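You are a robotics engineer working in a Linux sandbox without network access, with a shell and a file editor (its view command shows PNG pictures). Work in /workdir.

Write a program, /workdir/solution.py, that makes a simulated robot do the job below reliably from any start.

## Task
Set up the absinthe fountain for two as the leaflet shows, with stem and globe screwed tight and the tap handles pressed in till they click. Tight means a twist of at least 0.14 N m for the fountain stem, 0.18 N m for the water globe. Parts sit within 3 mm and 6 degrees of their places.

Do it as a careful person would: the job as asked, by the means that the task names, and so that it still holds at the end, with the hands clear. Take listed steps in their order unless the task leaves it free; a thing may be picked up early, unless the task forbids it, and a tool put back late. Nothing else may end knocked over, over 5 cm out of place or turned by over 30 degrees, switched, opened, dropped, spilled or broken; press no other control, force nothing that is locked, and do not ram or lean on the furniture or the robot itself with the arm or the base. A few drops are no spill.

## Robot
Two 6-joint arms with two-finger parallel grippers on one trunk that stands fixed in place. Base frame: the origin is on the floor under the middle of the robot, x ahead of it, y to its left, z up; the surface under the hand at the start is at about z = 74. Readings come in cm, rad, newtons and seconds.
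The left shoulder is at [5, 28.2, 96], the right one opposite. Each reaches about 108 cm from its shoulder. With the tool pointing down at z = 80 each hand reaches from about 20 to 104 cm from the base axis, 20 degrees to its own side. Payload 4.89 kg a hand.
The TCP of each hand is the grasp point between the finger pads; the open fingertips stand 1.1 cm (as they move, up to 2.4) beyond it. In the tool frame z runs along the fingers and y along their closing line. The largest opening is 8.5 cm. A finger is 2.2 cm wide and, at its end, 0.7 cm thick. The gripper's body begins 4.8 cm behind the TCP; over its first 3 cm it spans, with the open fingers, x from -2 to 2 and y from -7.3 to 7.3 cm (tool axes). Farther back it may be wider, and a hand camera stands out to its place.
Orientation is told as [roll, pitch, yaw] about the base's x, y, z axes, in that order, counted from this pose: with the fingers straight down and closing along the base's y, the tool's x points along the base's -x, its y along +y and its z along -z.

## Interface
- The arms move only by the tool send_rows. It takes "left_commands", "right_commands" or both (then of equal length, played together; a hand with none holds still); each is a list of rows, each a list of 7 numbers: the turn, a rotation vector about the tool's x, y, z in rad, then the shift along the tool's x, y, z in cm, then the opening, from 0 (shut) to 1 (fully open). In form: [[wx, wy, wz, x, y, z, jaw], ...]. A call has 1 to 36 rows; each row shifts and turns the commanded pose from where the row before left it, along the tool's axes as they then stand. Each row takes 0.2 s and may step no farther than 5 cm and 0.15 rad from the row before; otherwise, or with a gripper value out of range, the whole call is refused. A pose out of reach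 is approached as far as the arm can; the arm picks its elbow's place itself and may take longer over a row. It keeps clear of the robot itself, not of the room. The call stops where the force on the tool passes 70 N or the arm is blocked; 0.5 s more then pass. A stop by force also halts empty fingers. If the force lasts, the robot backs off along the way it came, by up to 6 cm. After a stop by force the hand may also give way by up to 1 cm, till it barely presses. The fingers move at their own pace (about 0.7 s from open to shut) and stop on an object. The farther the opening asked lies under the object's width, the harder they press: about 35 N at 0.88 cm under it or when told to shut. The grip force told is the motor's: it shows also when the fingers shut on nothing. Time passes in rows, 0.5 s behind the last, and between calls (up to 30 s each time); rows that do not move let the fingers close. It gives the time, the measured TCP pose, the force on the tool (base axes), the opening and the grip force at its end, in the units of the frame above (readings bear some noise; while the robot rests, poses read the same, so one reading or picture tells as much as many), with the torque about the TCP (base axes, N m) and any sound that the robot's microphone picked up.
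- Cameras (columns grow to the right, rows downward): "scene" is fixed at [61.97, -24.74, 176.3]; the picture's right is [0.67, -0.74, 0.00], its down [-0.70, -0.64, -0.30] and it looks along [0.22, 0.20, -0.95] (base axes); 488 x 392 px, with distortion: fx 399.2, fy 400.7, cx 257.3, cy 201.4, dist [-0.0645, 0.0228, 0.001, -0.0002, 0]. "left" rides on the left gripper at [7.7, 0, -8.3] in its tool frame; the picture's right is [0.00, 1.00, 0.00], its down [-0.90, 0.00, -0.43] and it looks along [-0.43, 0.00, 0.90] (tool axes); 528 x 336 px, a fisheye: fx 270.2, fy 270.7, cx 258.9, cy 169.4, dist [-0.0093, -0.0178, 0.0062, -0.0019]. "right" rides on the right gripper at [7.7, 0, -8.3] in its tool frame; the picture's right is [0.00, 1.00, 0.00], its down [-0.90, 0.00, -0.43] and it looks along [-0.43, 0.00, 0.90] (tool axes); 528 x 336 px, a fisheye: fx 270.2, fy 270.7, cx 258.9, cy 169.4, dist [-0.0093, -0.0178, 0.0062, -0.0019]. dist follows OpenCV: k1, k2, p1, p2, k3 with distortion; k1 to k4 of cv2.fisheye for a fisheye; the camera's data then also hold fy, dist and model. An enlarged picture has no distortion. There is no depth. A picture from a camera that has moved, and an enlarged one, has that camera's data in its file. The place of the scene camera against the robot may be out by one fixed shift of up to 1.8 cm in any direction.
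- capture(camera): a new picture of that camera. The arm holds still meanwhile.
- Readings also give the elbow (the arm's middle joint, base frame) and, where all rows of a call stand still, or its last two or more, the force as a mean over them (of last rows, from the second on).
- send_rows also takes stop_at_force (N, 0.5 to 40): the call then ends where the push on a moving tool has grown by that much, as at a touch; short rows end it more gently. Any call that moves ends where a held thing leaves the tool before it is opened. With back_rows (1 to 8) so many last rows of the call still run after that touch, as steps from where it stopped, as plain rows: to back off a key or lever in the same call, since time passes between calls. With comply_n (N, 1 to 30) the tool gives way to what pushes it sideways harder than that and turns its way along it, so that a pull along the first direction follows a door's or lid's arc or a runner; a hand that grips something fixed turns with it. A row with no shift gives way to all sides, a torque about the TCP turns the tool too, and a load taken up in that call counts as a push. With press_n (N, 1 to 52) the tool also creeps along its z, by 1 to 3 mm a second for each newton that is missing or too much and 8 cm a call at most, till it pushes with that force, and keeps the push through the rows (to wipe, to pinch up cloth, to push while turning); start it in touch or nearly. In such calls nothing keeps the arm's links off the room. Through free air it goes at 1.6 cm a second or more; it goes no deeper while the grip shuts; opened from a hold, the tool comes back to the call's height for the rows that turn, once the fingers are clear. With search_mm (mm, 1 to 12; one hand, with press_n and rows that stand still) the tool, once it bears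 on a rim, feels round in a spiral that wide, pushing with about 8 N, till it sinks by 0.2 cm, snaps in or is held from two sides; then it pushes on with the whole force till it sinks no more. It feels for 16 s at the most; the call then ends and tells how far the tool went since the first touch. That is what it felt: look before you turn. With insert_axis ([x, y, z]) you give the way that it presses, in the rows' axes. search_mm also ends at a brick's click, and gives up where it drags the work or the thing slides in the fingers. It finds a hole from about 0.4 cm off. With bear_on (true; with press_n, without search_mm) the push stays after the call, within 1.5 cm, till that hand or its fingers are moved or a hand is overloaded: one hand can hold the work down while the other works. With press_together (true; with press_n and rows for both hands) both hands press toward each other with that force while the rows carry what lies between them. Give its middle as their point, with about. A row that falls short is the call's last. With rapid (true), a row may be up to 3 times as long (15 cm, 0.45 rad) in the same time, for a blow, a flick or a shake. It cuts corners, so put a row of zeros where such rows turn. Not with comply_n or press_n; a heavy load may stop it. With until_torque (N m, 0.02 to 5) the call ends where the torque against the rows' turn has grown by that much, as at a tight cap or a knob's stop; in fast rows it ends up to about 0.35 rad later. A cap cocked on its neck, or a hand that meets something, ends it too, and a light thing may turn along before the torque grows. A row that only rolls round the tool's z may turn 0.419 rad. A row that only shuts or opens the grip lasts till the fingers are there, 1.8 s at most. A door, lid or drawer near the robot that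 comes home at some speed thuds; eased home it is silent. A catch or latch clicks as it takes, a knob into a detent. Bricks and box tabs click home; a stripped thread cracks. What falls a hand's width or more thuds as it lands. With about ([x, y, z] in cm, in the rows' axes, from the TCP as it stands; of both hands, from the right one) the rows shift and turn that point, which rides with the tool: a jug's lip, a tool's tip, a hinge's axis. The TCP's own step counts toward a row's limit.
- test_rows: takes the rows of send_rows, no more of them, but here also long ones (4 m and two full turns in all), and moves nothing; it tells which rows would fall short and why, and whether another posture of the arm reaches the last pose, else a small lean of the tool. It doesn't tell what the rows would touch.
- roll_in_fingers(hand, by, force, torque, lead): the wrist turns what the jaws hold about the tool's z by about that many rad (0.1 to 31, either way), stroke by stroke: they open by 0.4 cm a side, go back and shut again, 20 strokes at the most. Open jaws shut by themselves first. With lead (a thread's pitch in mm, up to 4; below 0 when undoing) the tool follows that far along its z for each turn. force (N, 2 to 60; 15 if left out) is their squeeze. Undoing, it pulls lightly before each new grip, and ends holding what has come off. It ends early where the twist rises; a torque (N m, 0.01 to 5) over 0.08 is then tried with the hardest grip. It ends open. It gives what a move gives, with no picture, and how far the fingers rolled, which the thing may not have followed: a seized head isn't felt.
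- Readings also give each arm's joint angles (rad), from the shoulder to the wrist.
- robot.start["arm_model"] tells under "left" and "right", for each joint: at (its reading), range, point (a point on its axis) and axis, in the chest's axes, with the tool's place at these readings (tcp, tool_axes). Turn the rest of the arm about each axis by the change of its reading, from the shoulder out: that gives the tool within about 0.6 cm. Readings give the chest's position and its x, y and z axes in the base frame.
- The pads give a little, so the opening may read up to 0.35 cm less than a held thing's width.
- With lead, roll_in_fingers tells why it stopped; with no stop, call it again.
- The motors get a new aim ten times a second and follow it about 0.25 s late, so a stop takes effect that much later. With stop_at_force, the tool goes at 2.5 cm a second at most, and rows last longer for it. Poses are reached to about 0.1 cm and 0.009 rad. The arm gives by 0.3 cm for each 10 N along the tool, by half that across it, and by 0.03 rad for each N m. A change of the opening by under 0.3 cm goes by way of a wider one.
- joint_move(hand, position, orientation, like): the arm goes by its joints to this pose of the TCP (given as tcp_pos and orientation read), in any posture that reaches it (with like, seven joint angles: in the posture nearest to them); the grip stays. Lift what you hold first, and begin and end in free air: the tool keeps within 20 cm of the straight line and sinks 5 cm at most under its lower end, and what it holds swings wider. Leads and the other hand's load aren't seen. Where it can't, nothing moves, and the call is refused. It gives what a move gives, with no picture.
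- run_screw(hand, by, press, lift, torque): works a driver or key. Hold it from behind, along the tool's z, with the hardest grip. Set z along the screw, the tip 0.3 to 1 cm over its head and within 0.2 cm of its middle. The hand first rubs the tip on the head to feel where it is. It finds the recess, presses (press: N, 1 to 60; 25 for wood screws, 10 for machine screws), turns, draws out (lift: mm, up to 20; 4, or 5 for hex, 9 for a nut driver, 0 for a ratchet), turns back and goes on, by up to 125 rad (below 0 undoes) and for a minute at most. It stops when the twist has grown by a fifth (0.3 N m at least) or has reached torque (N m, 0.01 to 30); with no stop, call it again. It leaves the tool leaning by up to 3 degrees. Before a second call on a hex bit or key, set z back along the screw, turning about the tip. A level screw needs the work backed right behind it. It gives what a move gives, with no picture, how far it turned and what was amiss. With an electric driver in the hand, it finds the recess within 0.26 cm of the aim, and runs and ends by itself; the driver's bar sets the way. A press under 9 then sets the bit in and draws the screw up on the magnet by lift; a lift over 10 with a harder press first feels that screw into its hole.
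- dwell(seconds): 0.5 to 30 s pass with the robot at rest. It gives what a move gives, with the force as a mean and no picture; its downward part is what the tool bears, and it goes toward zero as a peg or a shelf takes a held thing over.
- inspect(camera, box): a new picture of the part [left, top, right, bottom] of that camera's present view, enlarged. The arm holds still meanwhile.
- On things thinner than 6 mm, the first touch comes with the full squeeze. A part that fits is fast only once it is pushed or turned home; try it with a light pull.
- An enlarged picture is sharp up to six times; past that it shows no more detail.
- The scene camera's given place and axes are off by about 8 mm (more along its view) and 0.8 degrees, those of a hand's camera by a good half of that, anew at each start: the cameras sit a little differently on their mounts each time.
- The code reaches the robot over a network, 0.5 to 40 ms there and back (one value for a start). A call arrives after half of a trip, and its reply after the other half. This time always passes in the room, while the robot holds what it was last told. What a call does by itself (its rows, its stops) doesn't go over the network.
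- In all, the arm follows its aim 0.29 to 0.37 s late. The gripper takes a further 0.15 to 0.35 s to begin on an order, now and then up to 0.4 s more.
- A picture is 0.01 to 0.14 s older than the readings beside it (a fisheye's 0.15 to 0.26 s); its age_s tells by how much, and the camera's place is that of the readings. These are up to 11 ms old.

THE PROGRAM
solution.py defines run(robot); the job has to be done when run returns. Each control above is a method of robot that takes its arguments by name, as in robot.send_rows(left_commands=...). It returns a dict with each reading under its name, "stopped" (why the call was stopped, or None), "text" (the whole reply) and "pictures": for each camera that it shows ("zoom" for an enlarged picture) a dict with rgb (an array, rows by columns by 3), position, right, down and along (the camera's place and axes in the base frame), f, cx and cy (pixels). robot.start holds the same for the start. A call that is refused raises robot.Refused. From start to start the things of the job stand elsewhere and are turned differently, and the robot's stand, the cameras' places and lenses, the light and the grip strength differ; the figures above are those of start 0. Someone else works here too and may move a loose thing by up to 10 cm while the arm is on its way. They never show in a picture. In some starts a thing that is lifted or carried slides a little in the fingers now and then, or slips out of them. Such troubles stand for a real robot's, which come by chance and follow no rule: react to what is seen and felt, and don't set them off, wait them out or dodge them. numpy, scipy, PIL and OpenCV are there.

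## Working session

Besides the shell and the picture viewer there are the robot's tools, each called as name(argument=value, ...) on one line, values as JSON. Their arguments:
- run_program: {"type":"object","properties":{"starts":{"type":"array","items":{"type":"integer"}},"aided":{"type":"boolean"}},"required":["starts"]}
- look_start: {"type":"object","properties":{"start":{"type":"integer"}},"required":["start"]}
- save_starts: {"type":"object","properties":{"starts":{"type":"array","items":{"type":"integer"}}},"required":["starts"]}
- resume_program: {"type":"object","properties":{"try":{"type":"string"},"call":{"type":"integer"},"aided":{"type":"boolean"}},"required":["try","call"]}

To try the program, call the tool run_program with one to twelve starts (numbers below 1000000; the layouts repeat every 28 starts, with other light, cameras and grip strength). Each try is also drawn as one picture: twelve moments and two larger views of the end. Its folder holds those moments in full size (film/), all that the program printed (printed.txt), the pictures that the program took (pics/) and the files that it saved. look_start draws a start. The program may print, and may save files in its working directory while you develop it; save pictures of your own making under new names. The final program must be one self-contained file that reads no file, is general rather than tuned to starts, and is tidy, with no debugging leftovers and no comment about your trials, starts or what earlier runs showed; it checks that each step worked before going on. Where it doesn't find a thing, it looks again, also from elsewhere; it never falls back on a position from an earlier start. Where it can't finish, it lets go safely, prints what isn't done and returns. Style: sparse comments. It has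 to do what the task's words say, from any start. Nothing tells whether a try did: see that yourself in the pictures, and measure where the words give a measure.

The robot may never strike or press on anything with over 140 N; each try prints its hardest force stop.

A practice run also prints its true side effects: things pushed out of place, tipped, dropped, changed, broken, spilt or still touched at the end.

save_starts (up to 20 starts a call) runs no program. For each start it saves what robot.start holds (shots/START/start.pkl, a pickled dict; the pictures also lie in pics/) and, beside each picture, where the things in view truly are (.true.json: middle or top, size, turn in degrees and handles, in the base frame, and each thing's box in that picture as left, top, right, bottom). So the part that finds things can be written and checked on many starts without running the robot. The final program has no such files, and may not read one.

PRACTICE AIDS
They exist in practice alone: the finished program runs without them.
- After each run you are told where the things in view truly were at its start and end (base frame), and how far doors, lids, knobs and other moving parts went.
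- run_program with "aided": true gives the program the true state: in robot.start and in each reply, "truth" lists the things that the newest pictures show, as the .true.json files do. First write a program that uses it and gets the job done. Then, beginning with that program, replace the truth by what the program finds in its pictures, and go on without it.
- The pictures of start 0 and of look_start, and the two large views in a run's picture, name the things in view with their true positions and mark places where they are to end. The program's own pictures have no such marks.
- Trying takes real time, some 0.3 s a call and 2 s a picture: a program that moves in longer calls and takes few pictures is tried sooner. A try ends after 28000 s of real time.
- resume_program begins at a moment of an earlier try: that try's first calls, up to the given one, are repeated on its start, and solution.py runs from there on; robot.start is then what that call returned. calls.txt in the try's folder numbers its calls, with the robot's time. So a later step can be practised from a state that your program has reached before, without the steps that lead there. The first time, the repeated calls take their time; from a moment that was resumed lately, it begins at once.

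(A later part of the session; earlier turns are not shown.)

```bash
cd /workdir; wc -l src/*.py; cat src/a_geom.py src/b_kin.py src/c_cam.py
```

```text
   123 src/a_geom.py
   106 src/b_kin.py
   154 src/c_cam.py
   217 src/d_shapes.py
   210 src/e_world.py
   131 src/f_robot.py
   287 src/g_vision.py
   210 src/h_survey.py
   248 src/i_plan.py
   275 src/j_hands.py
   274 src/k_job.py
  2235 total
"""Sets up the absinthe fountain for two. Lengths are in cm, poses are 4x4 matrices in the base frame."""
import collections
import contextlib
import copy
import functools
import itertools
import math
import re

import cv2
import numpy as np
from scipy import ndimage, optimize
from scipy.sparse import csgraph
from scipy.spatial import distance
from scipy.spatial.transform import Rotation

HANDS = ("left", "right")
UP = np.array([0.0, 0.0, 1.0])
TOOL_DOWN = np.diag([-1.0, 1.0, -1.0])
rad = math.radians


class Trouble(Exception):
    """A step did not work out."""


class Lost(Trouble):
    """A thing is not where it was taken to be."""

    def __init__(self, thing, how):
        super().__init__(f"the {thing.kind} {how}")
        self.thing = thing


# ---------------------------------------------------------------- poses

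def vec(*a):
    return np.array(a, float)


def norm(v):
    return float(np.linalg.norm(v))


def unit(v):
    return np.asarray(v, float) / np.linalg.norm(v, axis=-1, keepdims=True)


def wrap(a, period=2 * math.pi):
    return (a + period / 2) % period - period / 2


def rot(w):
    return cv2.Rodrigues(np.asarray(w, float))[0]


def rot_z(a):
    c, s = math.cos(a), math.sin(a)
    return np.array([[c, -s, 0], [s, c, 0], [0, 0, 1.0]])


def rotvec(R):
    return Rotation.from_matrix(R).as_rotvec()


def pose(p=(0, 0, 0), R=None):
    T = np.eye(4)
    T[:3, 3] = p
    if R is not None:
        T[:3, :3] = R
    return T


def inv(T):
    return pose(-T[:3, :3].T @ T[:3, 3], T[:3, :3].T)


def apply(T, P):
    return np.asarray(P, float) @ T[:3, :3].T + T[:3, 3]


def shifted(T, d):
    return pose(T[:3, 3] + d, T[:3, :3])


def turned(T, w, centre):
    """T turned by the rotation vector w about a point."""
    R = rot(w)
    return pose(centre + R @ (T[:3, 3] - centre), R @ T[:3, :3])


def yaw_of(T):
    return math.atan2(T[1, 0], T[0, 0])


def angle_between(A, B):
    return norm(rotvec(A[:3, :3].T @ B[:3, :3]))


def tilt_of(T):
    return math.acos(np.clip(T[2, 2], -1, 1))


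def heading(a):
    return vec(math.cos(a), math.sin(a), 0)


def tool_axes(azimuth, pitch, roll=0.0):
    """Fingers lean from straight down toward the azimuth by pitch; at roll 0 the camera trails below."""
    return rot_z(azimuth) @ rot([0, -pitch, 0]) @ TOOL_DOWN @ rot_z(roll)


def between(A, B, step, turn):
    """Poses on the straight way from A (left out) to B."""
    d = B[:3, 3] - A[:3, 3]
    w = rotvec(A[:3, :3].T @ B[:3, :3])
    n = max(1, math.ceil(norm(d) / step), math.ceil(norm(w) / turn))
    return [pose(A[:3, 3] + d * k / n, A[:3, :3] @ rot(w * k / n)) for k in range(1, n + 1)]


def tool_pose(reply, hand):
    R = Rotation.from_euler("xyz", reply[hand + "_orientation"]).as_matrix()
    return pose(reply[hand + "_tcp_pos"], R @ TOOL_DOWN)


# ---------------------------------------------------------------- the arm's kinematics and bulk

UPPER_ARM, FOREARM, WRIST, TOOL = 42.5, 39.22, 10.0, 24.21
SHOULDER_SIDE, WRIST_SIDE = 13.8, 13.4
JOINT_RANGE = np.array([[-2.9, 2.9], [-1.6, 1.9], [0.14, 2.8], [-1.1, 4.7], [0.3, 2.85], [-3.02, 3.02]])
FULL_OPENING = 8.5


def side_of(hand):
    return 1 if hand == "left" else -1


def other(hand):
    return "right" if hand == "left" else "left"


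def arm_foot(hand):
    return vec(6, 42 * side_of(hand), 96)


def arm_plane(bearing):
    u = np.stack([np.cos(bearing), np.sin(bearing), 0 * bearing], 1)
    return u, np.cross(UP, u)


def joints_for(hand, T):
    """Joint angles (n, 6) for tool poses, in the posture the robot starts in; nan where out of reach."""
    T = np.asarray(T).reshape(-1, 4, 4)
    s = side_of(hand)
    x, z = T[:, :3, 0], T[:, :3, 2]
    d = T[:, :3, 3] - TOOL * z - arm_foot(hand)
    with np.errstate(invalid="ignore", divide="ignore"):
        bearing = np.arctan2(d[:, 1], d[:, 0]) + s * np.arcsin(WRIST_SIDE / np.hypot(d[:, 0], d[:, 1]))
        u, n = arm_plane(bearing)
        a5 = unit(np.cross(z, n))
        r, h = ((d - WRIST * a5) * u).sum(1), d[:, 2] - WRIST * a5[:, 2]
        q3 = np.arccos((r * r + h * h - UPPER_ARM ** 2 - FOREARM ** 2) / (2 * UPPER_ARM * FOREARM))
        q2 = np.arctan2(r, h) - np.arctan2(FOREARM * np.sin(q3), UPPER_ARM + FOREARM * np.cos(q3))
        q4 = wrap(q2 + q3 - np.arctan2(-a5[:, 2], (a5 * u).sum(1)) - 1.8) + 1.8
        q5 = math.pi / 2 + s * np.arcsin(np.clip((z * n).sum(1), -1, 1))
        q6 = s * np.arctan2((np.cross(a5, x) * z).sum(1), -(a5 * x).sum(1))
    return np.stack([-s * bearing, q2, q3, q4, q5, q6], 1)


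def joint_room(q):
    """How far joint angles are from their nearest limit; negative if out of range."""
    return np.nan_to_num(np.minimum(q - JOINT_RANGE[:, 0], JOINT_RANGE[:, 1] - q), nan=-1).min(-1)


def arm_at(hand, q):
    """Tool poses (n, 4, 4) and the centres of the balls that fill the arm (n, m, 3)."""
    s, foot = side_of(hand), arm_foot(hand)
    u, n = arm_plane(-s * q[:, 0])
    sin, cos = (lambda a: np.sin(a)[:, None]), (lambda a: np.cos(a)[:, None])
    elbow = foot + UPPER_ARM * (sin(q[:, 1]) * u + cos(q[:, 1]) * UP)
    w1 = elbow + FOREARM * (sin(q[:, 1] + q[:, 2]) * u + cos(q[:, 1] + q[:, 2]) * UP)
    t = q[:, 1] + q[:, 2] - q[:, 3]
    a5 = cos(t) * u - sin(t) * UP
    z = sin(q[:, 4]) * np.cross(n, a5) - s * cos(q[:, 4]) * n
    x = -cos(q[:, 5]) * a5 + s * sin(q[:, 5]) * np.cross(z, a5)
    w2 = w1 - s * WRIST_SIDE * n
    w3 = w2 + WRIST * a5
    T = np.tile(np.eye(4), (len(q), 1, 1))
    T[:, :3] = np.stack([x, np.cross(z, x), z, w3 + TOOL * z], 2)
    inward = -s * n
    balls = [w1 + (elbow - w1) * k / 8 for k in range(8)]
    balls += [w1 - 2 * inward, w1 + 6.5 * inward, w2, w2 - 2.5 * a5, w2 + 5 * a5, w3, w3 - 2.5 * z, w3 + 4.5 * z]
    balls += [elbow + k * inward for k in (0, 7, 14.5)]
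    balls += [elbow + (foot - elbow) * k / 7 + SHOULDER_SIDE * inward for k in range(1, 6)]
    return T, np.stack(balls, 1)


ARM_RADII = np.array([4.5] * 6 + [5, 5.8] + [4.6] * 8 + [6.4] * 3 + [5.8] * 5)


def fingertip(opening):
    """How far the fingertips stand beyond the TCP."""
    return 2.43 - 5.715 + math.sqrt(5.715 ** 2 - (opening / 2 - 0.55) ** 2)


@functools.cache
def gripper_balls(opening):
    """Rows of x, y, z, radius in the tool frame; the first PAD_BALLS are the pads and their backs."""
    a, tip = opening / 2, fingertip(opening)
    pad = [(x, a + 0.33, tip - 0.33 - z, 0.33) for x in (-0.77, 0, 0.77) for z in (0, 1, 2, 3.1)]
    pad += [(x, a + 0.75, tip - z, 0.65) for x in (-0.3, 0.3) for z in (1.25, 2.4, 3.5)]
    inner, outer = vec(a + 0.7, tip - 4.5), vec(a + 2.6, tip - 5.1)
    knuckle = vec(5.8 + 0.2 * a, -6.5 - 0.45 * a)
    links = [inner, (inner + outer) / 2, outer, (outer + knuckle) / 2, knuckle, 0.6 * inner + 0.4 * vec(1.3, -8)]
    links = [(x, y, z, 0.85) for y, z in links for x in (-1, 1)] + [(0, 1.8, -7.6, 2), (0, 3.6, -9, 2)]
    body = [(0, 0, -6.7, 1.85), (2.7, 0, -10.7, 1.2), (7.9, 0, -10.2, 2), (5.2, 0, -11.5, 1.1), (0, 0, -12.3, 3.9),
            (0, 0, -16, 4), (-4.7, 0, -9.6, 2), (-4.7, 0, -11.3, 2)]
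    mirror = [1, -1, 1, 1]
    return np.vstack([pad, np.multiply(pad, mirror), links, np.multiply(links, mirror), body])


PAD_BALLS = 36


def gripper_parts(T, opening):
    """The gripper's balls at a tool pose, in groups whose hulls cover it."""
    balls = gripper_balls(opening)
    balls = np.c_[apply(T, balls[:, :3]), balls[:, 3] + np.where(np.arange(len(balls)) < PAD_BALLS, 0.12, 0.35)]
    return [*np.split(balls[:PAD_BALLS], 2), *balls[PAD_BALLS:, None]]


# ---------------------------------------------------------------- cameras

MOUNT = pose((7.7, 0, -8.35), rot([-0.3487, -0.3492, 1.5424]))
LEVELS = 10000


class View:
    """A picture with its lens and the camera's pose (x right, y down, z along)."""

    def __init__(self, picture, camera, tool=None):
        self.rgb = np.ascontiguousarray(picture["rgb"])
        self.camera, self.tool, self.opening = camera, tool, FULL_OPENING
        self.f = vec(picture["f"], picture.get("fy") or picture["f"])
        self.c = vec(picture["cx"], picture["cy"]) - 0.5
        self.model = picture.get("model")
        self.dist = picture.get("dist")
        axes = np.column_stack([picture["right"], picture["down"], picture["along"]])
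        self.told = pose(picture["position"], Rotation.from_matrix(axes).as_matrix())
        self.T = self.told
        self.size = vec(self.rgb.shape[1], self.rgb.shape[0])
        self.others, self.layers, self.hidden = [], {}, None

    def lens(self, Q):
        if self.model == "fisheye":
            r = np.maximum(np.hypot(Q[..., 0], Q[..., 1]), 1e-9)
            t = np.arctan2(r, Q[..., 2])
            t2 = np.minimum(t * t, 1.7)
            k = self.dist
            xy = Q[..., :2] * (t * (1 + t2 * (k[0] + t2 * (k[1] + t2 * (k[2] + t2 * k[3])))) / r)[..., None]
        else:
            xy = Q[..., :2] / np.maximum(Q[..., 2:], 1e-3)
            if self.model == "radial":
                k1, k2, p1, p2, k3 = self.dist
                x, y = xy[..., 0], xy[..., 1]
                r2 = np.minimum(x * x + y * y, 1.0)
                g = 1 + r2 * (k1 + r2 * (k2 + r2 * k3))
                xy = np.stack([x * g + 2 * p1 * x * y + p2 * (r2 + 2 * x * x),
                               y * g + 2 * p2 * x * y + p1 * (r2 + 2 * y * y)], -1)
        return xy * self.f + self.c

    def project(self, P, T=None):
        T = self.T if T is None else T
        return self.lens((np.asarray(P, float) - T[:3, 3]) @ T[:3, :3])

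    def rays(self, uv):
        uv = np.asarray(uv, float)
        guess = (uv - self.c) / self.f
        for _ in range(8):
            if self.model == "fisheye":
                t = np.maximum(np.linalg.norm(guess, axis=-1, keepdims=True), 1e-9)
                Q = np.concatenate([guess / t * np.sin(t), np.cos(t)], -1)
            else:
                Q = np.concatenate([guess, np.ones_like(guess[..., :1])], -1)
            guess = guess + (uv - self.lens(Q)) / self.f
        return unit(Q) @ self.T[:3, :3].T

    def on_plane(self, uv, z):
        d = self.rays(uv)
        return self.T[:3, 3] + d * ((z - self.T[2, 3]) / np.minimum(d[..., 2:], -1e-6))

    def inside(self, uv, margin=0):
        return ((uv >= margin) & (uv <= self.size - 1 - margin)).all(-1)

    def scale(self, P):
        """Pixels to the cm at a point."""
        return self.f[0] / norm(P - self.T[:3, 3])

    def layer(self, make, *args):
        if (make, args) not in self.layers:
            self.layers[make, args] = make(self, *args)
        return self.layers[make, args]

    def pixels(self, uv, depth=250):
        """Flat pixel numbers, and whether the room shows there up to that depth."""
        u, v = (np.clip(uv[..., k] + 0.5, 0, self.size[k] - 1).astype(np.int32) for k in (0, 1))
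        at = v * self.rgb.shape[1] + u
        sight = self.layer(open_sight) if self.hidden is None else self.hidden
        return at, sight.ravel()[at] >= np.minimum(depth, 250)

    def mask(self, things):
        mask = np.zeros(self.rgb.shape[:2], np.uint8)
        for P in (apply(thing.T, skin) for thing in things for skin in thing.shape.skins):
            P = P[unit(P - self.T[:3, 3]) @ self.T[:3, 2] > 0.3]
            if len(P):
                cv2.fillConvexPoly(mask, cv2.convexHull(self.project(P).round().astype(np.int32)), 1)
        return mask

    def without(self, things):
        """The same picture, in which nothing is looked for where these things show."""
        view = copy.copy(self)
        view.hidden = np.minimum(self.layer(open_sight), 255 - 50 * grown(self.mask(things), 1))
        return view


def grown(mask, by):
    return cv2.dilate(mask, np.ones((2 * by + 1,) * 2, np.uint8))


def open_sight(view):
    """For each pixel: how far the sight goes before it meets the robot itself."""
    free = np.full(view.rgb.shape[:2], 255, np.uint8)
    eye, around = view.T[:3, 3], ring(1, 0, 0.4)[0] @ view.T[:3, :3].T
    parts = [(norm(balls[:, :3].mean(0) - eye) - 0.5, balls) for balls in view.others]
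    if view.tool is not None:
        parts += [(0, balls) for balls in gripper_parts(view.tool, view.opening)[:-7]]
    for depth, balls in sorted(parts, key=lambda part: -part[0]):
        if (unit(balls[:, :3] - eye) @ view.T[:3, 2]).min() > 0.3:
            rim = view.project((balls[:, None, :3] + balls[:, 3, None, None] * around).reshape(-1, 3))
            cv2.fillConvexPoly(free, cv2.convexHull(rim.round().astype(np.int32)), int(depth))
    if view.model == "fisheye":
        y, x = np.indices(free.shape)
        free[np.hypot(x - view.c[0], y - view.c[1]) > view.f[0]] = 0
    free[:2] = free[-2:] = free[:, :2] = free[:, -2:] = 0
    return free


def smooth(view, blur):
    """The logarithm of the colours, in steps of 1 / LEVELS."""
    return (LEVELS * cv2.GaussianBlur(np.log(view.rgb.astype(np.float32) + 25), (0, 0), blur)).astype(np.uint16)


def table_blue(view):
    L = smooth(view, 1.0) / LEVELS
    blue = L[..., 2] - L[..., 0]
    return (blue > 0.14) & (L[..., 1] - L[..., 0] < 0.62 * blue)


def slopes(view):
    """Strength and direction of the edges."""
    L = smooth(view, 1.0).astype(np.float32) / LEVELS
    gx, gy = cv2.Sobel(L, -1, 1, 0) / 8, cv2.Sobel(L, -1, 0, 1) / 8
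    c, s = (gx * gx - gy * gy).mean(2), 2 * (gx * gy).mean(2)
    return np.array([np.hypot(c, s) ** 0.5, np.arctan2(s, c) / 2], np.float16)


def edge_maps(view, slop):
    """For eight directions: how clearly such an edge passes within slop pixels, less the clutter there."""
    strength, angle = view.layer(slopes).astype(np.float32)
    y, x = np.indices(strength.shape, np.float32)
    dx, dy = np.cos(angle), np.sin(angle)
    beside = np.maximum(*(cv2.remap(strength, x + k * dx, y + k * dy, cv2.INTER_LINEAR) for k in (-1, 1)))
    crest = np.clip((strength - 0.008) / 0.04, 0, 1) * (strength >= 0.97 * beside)
    disc = cv2.getStructuringElement(cv2.MORPH_ELLIPSE, (2 * slop + 1,) * 2)
    maps = np.stack([cv2.GaussianBlur(cv2.dilate(crest * np.maximum(np.cos(2 * angle - k * math.pi / 4), 0) ** 2, disc),
                                      (0, 0), 0.5 + 0.3 * slop) for k in range(8)], -1)
    return (100 * (maps - 0.6 * maps.mean(-1, keepdims=True))).astype(np.int8).reshape(-1, 8)


def bare_table(view, slop):
    """Pixels that plainly show the table, and nothing else within slop pixels."""
    bare = view.layer(table_blue) & (view.layer(slopes)[0] < 0.035)
    return cv2.erode(bare.astype(np.uint8), np.ones((2 * slop + 1,) * 2, np.uint8)).astype(bool).ravel()
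```

```bash
cd /workdir; cat src/d_shapes.py src/e_world.py
```

```text
# ---------------------------------------------------------------- shapes

def polygon_distance(P, corners):
    ex, ey = (np.vstack([corners[1:], corners[:1]]) - corners).T[..., None].astype(np.float32)
    dx, dy = (P[:, k].astype(np.float32) - corners[:, k, None].astype(np.float32) for k in (0, 1))
    t = ((dx * ex + dy * ey) / (ex * ex + ey * ey)).clip(0, 1)
    d = np.sqrt(((dx - t * ex) ** 2 + (dy - t * ey) ** 2).min(0))
    crossed = ((dy < 0) != (dy < ey)) & ((dx * ey < dy * ex) == (ey > 0))
    return np.where(np.logical_xor.reduce(crossed), -d, d)


def along(path, step):
    """Evenly spread points on a polyline, with its directions there."""
    path = np.asarray(path, float)
    e = np.diff(path, axis=0)
    s = np.r_[0, np.cumsum(np.linalg.norm(e, axis=1))]
    n = max(1, round(s[-1] / step))
    at = (np.arange(n) + 0.5) * s[-1] / n
    k = np.searchsorted(s, at) - 1
    return path[k] + unit(e[k]) * (at - s[k])[:, None], unit(e[k])


def ring(r, z, step, x=0.0):
    a = np.linspace(0, 2 * math.pi, max(8, round(2 * math.pi * r / step)), endpoint=False)
    return np.c_[x + r * np.cos(a), r * np.sin(a), z + 0 * a], np.c_[-np.sin(a), np.cos(a), 0 * a]


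def loop(corners, z):
    return [(x, y, z) for x, y in [*corners, corners[0]]]


def rectangle(x0, x1, y0, y1):
    return [(x0, y0), (x1, y0), (x1, y1), (x0, y1)]


def mirrored(half):
    return [(x, -y) for x, y in half] + half[::-1]


class Lathe:
    """A profile of (radius, height) turned about z. rings: its sharp edges and markings."""

    def __init__(self, profile, rings=(), at=None):
        self.profile, self.rings = np.array(profile, float), rings
        self.at = np.eye(4) if at is None else at
        self.section = np.vstack([self.profile, self.profile[::-1] * [-1, 1]])
        r, (z0, z1) = self.profile[:, 0].max(), self.profile[[0, -1], 1]
        self.box = vec((-r, -r, z0), (r, r, z1))

    def distance(self, P):
        return polygon_distance(np.c_[np.hypot(P[:, 0], P[:, 1]), P[:, 2]], self.section)

    def skin(self, step):
        rz = np.vstack([along(self.profile, step)[0], self.profile[[0, self.profile[:, 0].argmax(), -1]]])
        return np.vstack([ring(r, z, step)[0] for r, z in rz])

    def edges(self, eye, step):
        out = [ring(r, z, step) for r, z in self.rings]
        rz, d = along(self.profile, step)
        with np.errstate(divide="ignore", invalid="ignore"):
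            c = (d[:, 1] * rz[:, 0] - d[:, 0] * (rz[:, 1] - eye[2])) / (d[:, 1] * math.hypot(eye[0], eye[1]))
        keep = np.abs(c) < 0.97
        for sign in (1, -1):
            a = math.atan2(eye[1], eye[0]) + sign * np.arccos(c[keep])
            out.append(tuple(np.c_[v[keep, 0] * np.cos(a), v[keep, 0] * np.sin(a), v[keep, 1]] for v in (rz, d)))
        return out


class Prism:
    """An outline drawn up along z."""

    def __init__(self, corners, z0, z1, at=None, edged=True):
        self.corners, self.z0, self.z1, self.edged = np.array(corners, float), z0, z1, edged
        self.at = np.eye(4) if at is None else at
        self.box = vec((*self.corners.min(0), z0), (*self.corners.max(0), z1))

    def distance(self, P):
        flat, high = polygon_distance(P, self.corners), np.maximum(self.z0 - P[:, 2], P[:, 2] - self.z1)
        return np.hypot(np.maximum(flat, 0), np.maximum(high, 0)) + np.minimum(np.maximum(flat, high), 0)

    def skin(self, step):
        levels = (self.z0, self.z1) if self.z1 - self.z0 > 0.3 else (self.z0,)
        return np.vstack([part for z in levels for part in (along(loop(self.corners, z), step)[0],
                                                           loop(self.corners, z))])

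    def edges(self, eye, step):
        if not self.edged:
            return []
        if self.z1 - self.z0 < 0.3:
            return [along(loop(self.corners, (self.z0 + self.z1) / 2), step)]
        out = [along(loop(self.corners, z), step) for z in (self.z0, self.z1)]
        if len(self.corners) == 4:
            out += [along([(x, y, self.z0), (x, y, self.z1)], step) for x, y in self.corners]
        return out


class Shape:
    """Solids and drawn lines. turns: how many turns about z look alike (0: all); core: where it plainly shows."""

    def __init__(self, solids, lines=(), turns=1, step=0.5, core=None):
        self.solids, self.lines, self.turns, self.step, self.core = solids, lines, turns, step, core
        self.skins = [apply(s.at, s.skin(2.5 * step)) for s in solids]
        self.skin = np.vstack(self.skins)
        self.box = vec(self.skin.min(0), self.skin.max(0))
        self.middle = self.box.mean(0)
        self.radius = np.linalg.norm(self.skin - self.middle, axis=1).max()
        self.sketches = {}

    def distance(self, P, limit):
        """Signed distance from the surface; beyond limit only a lower bound."""
        best = np.full(len(P), np.inf)
        for s in self.solids:
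            Q = s.at[:3, :3].T @ P.T - s.at[:3, :3].T @ s.at[:3, 3:]
            d = np.maximum(s.box[0, :, None] - Q, Q - s.box[1, :, None]).max(0)
            near = d < limit
            if near.any():
                d[near] = s.distance(Q[:, near].T)
            best = np.minimum(best, d)
        return best

    def edges(self, eye, step=None):
        """Points and directions of the edges and outlines that show from eye, in the shape's frame."""
        step = step or self.step
        parts = [along(line, step) for line in self.lines]
        for s in self.solids:
            parts += [(apply(s.at, p), d @ s.at[:3, :3].T) for p, d in s.edges(apply(inv(s.at), eye), step)]
        P, D = np.vstack([p for p, _ in parts]), np.vstack([d for _, d in parts])
        ways = np.geomspace(0.12, min(2 * self.radius, 16), 14)
        probes = P[:, None] + unit(eye - P)[:, None] * ways[:, None]
        seen = (self.distance(probes.reshape(-1, 3), 0.01).reshape(len(P), -1) > -0.025).all(1)
        return P[seen], D[seen]


def rod(r, x0, x1, z):
    return Lathe([(r, x0), (r, x1)], at=pose((0, 0, z), rot([0, math.pi / 2, 0])))


def block(length, width, height, **more):
    return Shape([Prism(rectangle(-length / 2, length / 2, -width / 2, width / 2), 0, height)], **more)


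def quarter(x, y, r, start):
    return [(x + r * math.cos(a), y + r * math.sin(a)) for a in np.linspace(start, start - math.pi / 2, 5)]


TABLE_Z = 74.0
COASTER_X, COASTER_Z, HUB_Z, HUB_STUD = 9.7, 1.82, 4.0, 1.2
STEM_Z, STEM_STUD = 15.1, 3.2
BAR_Z, SOCKET_X, PIN = 2.2, 6.4, 1.6
GLOBE_Z, BASKET_DEPTH, BASKET_Z, LID_PLUG = 13.5, 3.05, 3.9, 0.6
GLASS_Z, SPOON_Z, SPOON_OFFSET, SUGAR = 10.6, 0.2, 2.65, 1.6

SHAPES = {
    "table": Shape([
        Prism([(35, -53), (35, 53), (-35, 53), *quarter(-24, -42, 11, -math.pi / 2)[::-1]], -0.1, 0.1),
    ], step=3),
    "base": Shape([
        Prism(mirrored(quarter(-11.8, 2.8, 2.7, math.pi) + quarter(9.5, 0.5, 5, math.pi / 2)), 0, 1.8),
        Lathe([(3.4, 1.8), (3.4, 2.18), (1.58, 3), (1.2, HUB_Z)], [(3.4, 2.18), (1.58, 3), (1.2, HUB_Z)]),
        Lathe([(0.37, HUB_Z), (0.37, HUB_Z + HUB_STUD)]),
        *[Lathe([(2.9, 1.8), (2.9, COASTER_Z)], [(2.9, COASTER_Z)], pose((x, 0, 0))) for x in (-COASTER_X, COASTER_X)],
    ], step=0.7),
    "stem": Shape([
        Lathe([(1.2, 0), (1.2, 1.4), (0.8, 2.2), (1.28, 5.1), (0.8, 9.3), (0.8, 10.2), (1.17, 10.8), (1.17, STEM_Z)],
              [(1.2, 0), (1.17, STEM_Z)]),
        Lathe([(0.37, STEM_Z), (0.37, STEM_Z + STEM_STUD)], [(0.3, STEM_Z + STEM_STUD)]),
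    ], turns=0, step=0.4),
    "bar": Shape([
        Lathe([(1.8, 0), (1.8, BAR_Z)], [(1.8, 0), (1.8, BAR_Z), (0.46, BAR_Z)]),
        *[Lathe([(1, 0), (1, BAR_Z)], [(1, 0), (1, BAR_Z), (0.66, BAR_Z)], pose((x, 0, 0)))
          for x in (-SOCKET_X, SOCKET_X)],
        rod(0.49, -5.6, 5.6, 1.32), rod(0.36, 7.4, 9.5, 1.33), rod(0.36, -9.5, -7.4, 1.33),
        *[Lathe([(0.36, 0), (0.36, 1.2)], at=pose((x, 0, 0))) for x in (-COASTER_X, COASTER_X)],
    ], turns=2, step=0.4),
    "handle": Shape([
        Lathe([(0.46, 0), (0.55, 0.15), (0.55, PIN)], [(0.46, 0)]),
        Lathe([(0.85, PIN), (0.85, 1.9), (0.4, 2.1)], [(0.85, PIN), (0.85, 1.9)]),
        Prism(rectangle(-1.27, 1.27, -0.3, 0.3), 2.1, 3.77),
    ], turns=2, step=0.22),
    "globe": Shape([
        Lathe([(1.7, 0), (1.7, 1.75)], [(1.7, 0)]),
        Lathe([(1.7, 1.8), (3.57, 2.68), (4.1, 3.25), (4.65, 4.2), (5.07, 5.6), (5.1, 6.8), (4.85, 8.8), (4.1, 10),
               (2.8, 11.3), (2.8, 11.7)], [(5.08, 5.62), (5.12, 6.18)]),
        Lathe([(2.93, 11.7), (2.93, 13.42), (2.8, GLOBE_Z)], [(2.93, 11.7), (2.93, 13.42), (2.6, GLOBE_Z)]),
    ], turns=0, step=0.6, core=[(0, 0, 0.7), (2.8, 0, 12.5), (-2.8, 0, 12.5), (0, 2.8, 12.5), (0, -2.8, 12.5)]),
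    "basket": Shape([
        Lathe([(2.45, 0), (2.45, BASKET_DEPTH)], [(2.45, 0)]),
        Lathe([(2.9, BASKET_DEPTH), (2.9, BASKET_Z)], [(2.9, BASKET_DEPTH), (2.9, BASKET_Z), (2.15, BASKET_Z)]),
    ], turns=0),
    "lid": Shape([
        Lathe([(2.1, 0), (2.1, LID_PLUG)]),
        Lathe([(2.9, LID_PLUG), (2.9, 0.9), (1, 1.9), (0.5, 2), (0.5, 2.4), (0.9, 2.7), (0.9, 3.6), (0.5, 4)],
              [(2.9, LID_PLUG), (2.9, 0.9), (0.9, 2.7), (0.9, 3.6), (0.5, 4)]),
    ], turns=0, step=0.4),
    "glass": Shape([
        Lathe([(2.55, 0), (2.55, 0.3), (0.76, 0.95), (0.69, 1.85), (0.9, 2.5), (1.75, 3.55), (1.88, 4), (2.25, 7.2),
               (2.9, GLASS_Z)], [(2.55, 0), (2.9, GLASS_Z - 0.05)]),
    ], turns=0, core=[(0, 0, 2.5), (0, 0, 4), (2.4, 0, 9), (-2.4, 0, 9), (0, 2.4, 9), (0, -2.4, 9)]),
    "spoon": Shape([
        Prism(mirrored([(-6.95, 1), (-6.75, 1.45), (-6.25, 1.7), (-0.5, 1.7), (1, 0.58), (1.01, 0.39), (6.6, 0.63),
                        (6.96, 0.3)]), 0, SPOON_Z),
    ], [loop(rectangle(x, x + 1.2, y - 0.15, y + 0.15), SPOON_Z)
        for x, ys in ((-4.62, (-0.8, 0, 0.8)), (-2.82, (-0.8, 0, 0.8)), (-1.12, (-0.4, 0.4))) for y in ys], step=0.45),
    "sugar": block(SUGAR, SUGAR, SUGAR, turns=4, step=0.25),
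    "board": Shape([Prism(rectangle(-10.5, 10.5, -5, 5), 0, 1.2)]
                   + [Lathe([(0.33, 1.2), (0.33, 2.2)], at=pose((x, 0, 0))) for x in (-6.5, 5)], step=1),
    "drying block": block(10.4, 4.8, 2, turns=2, step=0.7),
    "spoon rest": Shape([Prism(rectangle(x - 0.5, x + 0.5, -5.5, 5.5), 0, 1.2) for x in (-3.75, 3.75)]
                        + [Prism(rectangle(-3.25, 3.25, -1.3, 1.3), 0, 0.5)], turns=2, step=0.7),
    "leaflet": Shape([
        Prism([(0, 0), (19.3, 0), (16, 26.5), (15.3, 26.5)], -21.4, 21.4, pose(R=vec((0, 0, 1), (1, 0, 0), (0, 1, 0))),
              edged=False),
    ], [[(-21, 0, 0), (21, 0, 0), (21, 15.3, 26.5), (-21, 15.3, 26.5), (-21, 0, 0)]], step=1.5,
        core=[(x, 0.577 * z, z) for z in (1, 9) for x in (-20, 20, 0, -10, 10)]),
}


# ---------------------------------------------------------------- the room, and ways through it

TABLE_SIZE = vec(70, 106)
ROOMY = 2.5


class Thing:
    def __init__(self, kind, T):
        self.kind, self.shape, self.T = kind, SHAPES[kind], T
        self.placed = False

    def middle(self):
        return apply(self.T, self.shape.middle)

    def lies(self):
        return tilt_of(self.T) > 0.3

    def skin(self):
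        return apply(self.T, self.shape.skin)

    def distance(self, P, limit):
        return self.shape.distance((P - self.T[:3, 3]) @ self.T[:3, :3], limit)


class Arm:
    """aim: the commanded pose; load: the held thing; grip: its pose in the tool frame; plan: how it was taken;
    swing: how far it may have pivoted between the pads."""

    def __init__(self, hand):
        self.hand, self.mount = hand, MOUNT
        self.T = self.aim = self.force = self.torque = self.load = self.grip = self.plan = None
        self.opening = self.width = FULL_OPENING
        self.swing, self.filled = 0.0, (None, None, None)

    def gape(self):
        return self.opening if self.load is None else self.width

    def carried(self):
        """Points on the load, in the tool frame."""
        if self.load is None:
            return None
        grips = [turned(self.grip, (0, a, 0), self.pinch()) for a in {-self.swing, 0, self.swing}]
        return np.vstack([apply(grip, self.load.shape.skin) for grip in grips])

    def pinch(self):
        return apply(self.grip, self.plan.hold.point)

    def joints(self):
        return joints_for(self.hand, self.T)[0]

    def bulk(self):
        """Centres and radii of balls round the whole arm."""
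        if self.filled[0] is not self.T:
            balls = vec((0, 0, -12, 7), (6, 0, -10, 4), (0, 4, -5, 4), (0, -4, -5, 4), (0, 3, 0, 3), (0, -3, 0, 3))
            arm = arm_at(self.hand, self.joints()[None])[1][0]
            self.filled = self.T, np.vstack([arm, apply(self.T, balls[:, :3])]), np.r_[ARM_RADII, balls[:, 3]]
        return self.filled[1:]

    def parts(self):
        return [*np.column_stack(self.bulk())[:len(ARM_RADII), None], *gripper_parts(self.T, self.width)]


class World:
    """The table's frame has x toward its back wall and y toward its side wall."""

    def __init__(self):
        self.things, self.missing, self.table = [], [], None
        self.floor, self.arms_apart, self.margin = TABLE_Z, 1.5, 0.4
        self.arms = {hand: Arm(hand) for hand in HANDS}

    def all(self, kind):
        return [t for t in self.things if t.kind == kind]

    def one(self, kind):
        return next(iter(self.all(kind)), None)

    def copy(self):
        world = copy.copy(self)
        world.things = [copy.copy(thing) for thing in self.things]
        return world

    def but(self, **changes):
        """The same things and arms, with other margins."""
        world = copy.copy(self)
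        vars(world).update(changes)
        return world

    def standing(self):
        return [t for t in self.things if all(t is not arm.load for arm in self.arms.values())]

    def from_rim(self, P):
        """How far points lie inside the table's edge."""
        Q = apply(inv(self.table), P)[..., :2]
        return np.minimum((TABLE_SIZE / 2 - np.abs(Q)).min(-1), (Q.sum(-1) + TABLE_SIZE.sum() / 2 - 7) / 1.41)

    def distance(self, P, limit, things=None, floor=True):
        """How far points are from the things and the table; exact only within each point's limit."""
        d = P[:, 2] - self.floor if floor else np.full(len(P), np.inf)
        low, high = P.T.copy() - limit, P.T.copy() + limit
        for thing in self.standing() if things is None else things:
            middle, half = thing.middle(), np.abs(thing.T[:3, :3]) @ (thing.shape.box[1] - thing.shape.middle) + 0.2
            near = np.flatnonzero(((low < (middle + half)[:, None]) & (high > (middle - half)[:, None])).all(0))
            if len(near):
                d[near] = np.minimum(d[near], thing.distance(P[near], limit[near]))
        return d

    def touching(self, thing):
        """The thing and those it stands on or against."""
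        skin = thing.skin()
        return [thing] + [t for t in self.standing() if t is not thing and t.distance(skin, 0.4).min() < 0.4]

    def slack(self, hand, q, opening, skip=(), load=None, near=None):
        """Room left round arm, gripper and load (points in the tool frame), up to ROOMY, for each posture.
        The pads need no room to speak of from the table and the near things."""
        T, arm = arm_at(hand, q)
        balls = gripper_balls(opening)
        grip = balls[:, :3] @ T[:, :3, :3].transpose(0, 2, 1) + T[:, None, :3, 3]
        P = np.concatenate([grip, arm], 1)
        radii = np.r_[balls[:, 3] + np.where(np.arange(len(balls)) < PAD_BALLS, 0.05, 0.2), ARM_RADII + 1]
        limit = np.tile(radii + ROOMY, len(q))
        far = [t for t in self.standing() if t not in skip and t not in (near or ())]
        room = (self.distance(P.reshape(-1, 3), limit, far, near is None).reshape(len(q), -1) - radii).min(1)
        if near is not None:
            d = self.distance(P.reshape(-1, 3), limit, [t for t in near if t not in skip]).reshape(len(q), -1) - radii
            room = np.minimum(room, np.minimum(20 * d[:, :PAD_BALLS].min(1), 2 * d[:, PAD_BALLS:].min(1)))
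        own = np.linalg.norm(arm[:, :7, None] - grip[:, None, -8:], axis=-1) - balls[-8:, 3]
        room = np.minimum(room, own.min((1, 2)) - 4)
        if load is not None:
            Q = load @ T[:, :3, :3].transpose(0, 2, 1) + T[:, None, :3, 3]
            d = self.distance(Q.reshape(-1, 3), np.full(Q.size // 3, ROOMY), far)
            room = np.minimum(room, d.reshape(len(q), -1).min(1) - 0.1)
            P, radii = np.concatenate([P, Q[:, ::8]], 1), np.r_[radii, np.ones(Q[:, ::8].shape[1])]
        P, radii = P[:, PAD_BALLS - 1:], radii[PAD_BALLS - 1:]
        for normal, wall in zip(self.table[:3, :2].T, TABLE_SIZE / 2 + [1.5, 0]):
            room = np.minimum(room, 2.5 * (wall + normal @ self.table[:3, 3] - P @ normal - radii).min(1))
        centres, sizes = self.arms[other(hand)].bulk()
        apart = (distance.cdist(centres, P.reshape(-1, 3)) - sizes[:, None]).min(0).reshape(len(q), -1) - radii
        return np.minimum(np.minimum(room, apart.min(1) - self.arms_apart), ROOMY)

    def in_sight(self, hand, eyes, target, skip):
        """Whether no thing, nor the other arm, stands between the eyes and a point."""
        P = (target + (eyes - target)[:, None] * np.linspace(0.08, 0.9, 24)[:, None]).reshape(-1, 3)
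        d = self.distance(P, np.ones(len(P)), [t for t in self.standing() if t not in skip], floor=False)
        balls = np.vstack(self.arms[other(hand)].parts()[:len(ARM_RADII)] + self.arms[other(hand)].parts()[-8:])
        d = np.minimum(d, (distance.cdist(P, balls[:, :3]) - balls[:, 3]).min(1))
        return d.reshape(len(eyes), -1).min(1) > 0.5

    def viewpoints(self, hand, target, ranges, skip=(), pitches=range(-20, 65, 12), rolls=(0,)):
        """Free tool poses from which the hand's camera sees a point clear of the fingers."""
        arm = self.arms[hand]
        sight = rot([0, -0.52, 0]) @ UP
        poses = np.array([pose(target - R @ (MOUNT[:3, 3] + far * sight), R) for far in ranges for pitch in pitches
                          for azimuth in range(-180, 180, 15) for roll in rolls
                          for R in [tool_axes(rad(azimuth), rad(pitch), rad(roll))]])
        q = joints_for(hand, poses)
        keep = joint_room(q) > 0.15
        if keep.any():
            keep[keep] = self.slack(hand, q[keep], arm.gape(), load=arm.carried()) > ROOMY - 0.5
        if keep.any():
            keep[keep] = self.in_sight(hand, (poses[keep] @ MOUNT)[:, :3, 3], target, skip)
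        return poses[keep], q[keep]

    def route(self, hand, start, goal, opening, load=None, skip=()):
        """Postures from one tool pose to another, joined by free straight moves of the joints."""
        ends = [start, goal]
        poses = list(ends)
        for T in ends:
            back = -unit(T[:3, 2] * [1, 1, 0] + [1e-3, 0, 0])
            poses += [shifted(T, up * UP + out * back) for up, out in
                      ((4, 0), (9, 0), (16, 0), (28, 0), (0, 6), (0, 13), (4, 7), (10, 12), (20, 14), (32, 20), (4, 24))]
            poses += [shifted(T, 5 * UP + 9 * side * np.cross(back, UP)) for side in (1, -1)]
        rng = np.random.default_rng(0)
        for _ in range(70):
            bearing = rng.uniform(-1.1, 0.3) * side_of(hand)
            p = arm_foot(hand) + rng.uniform(45, 90) * heading(bearing) + rng.uniform(2, 34) * UP
            poses.append(pose(p, tool_axes(bearing + rng.normal(0, 0.7), rng.uniform(0, 1.1), rng.normal(0, 0.7))))
        q = joints_for(hand, np.array(poses))
        if np.isnan(q[:2]).any():
            return None
        q = q[np.r_[True, True, joint_room(q[2:]) > 0.05]]
        room = self.slack(hand, q, opening, skip, load)
        T = arm_at(hand, q)[0]

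        def wanted(T):
            ramps = [room[k] + 0.25 * np.linalg.norm(T[:, :3, 3] - ends[k][:3, 3], axis=1) - 0.25 for k in (0, 1)]
            return np.minimum(np.minimum(*ramps), ROOMY - 0.5)

        keep = room >= wanted(T)
        q, T = q[keep], T[keep]
        cost = distance.cdist(T[:, :3, 3], T[:, :3, 3]) + 22 * distance.cdist(q, q) + 12
        free = set()
        for _ in range(250):
            before = csgraph.dijkstra(cost, indices=0, return_predecessors=True)[1]
            if before[1] < 0:
                return None
            path = [1]
            while path[0]:
                path.insert(0, before[path[0]])
            for a, b in zip(path, path[1:]):
                if (a, b) not in free:
                    way = np.linspace(q[a], q[b], max(4, int(cost[a, b] / 2.2)))
                    if (self.slack(hand, way, opening, skip, load) < wanted(arm_at(hand, way)[0])).any():
                        cost[a, b] = cost[b, a] = 0
                        break
                    free.add((a, b))
            else:
                return q[path]
        return None
```

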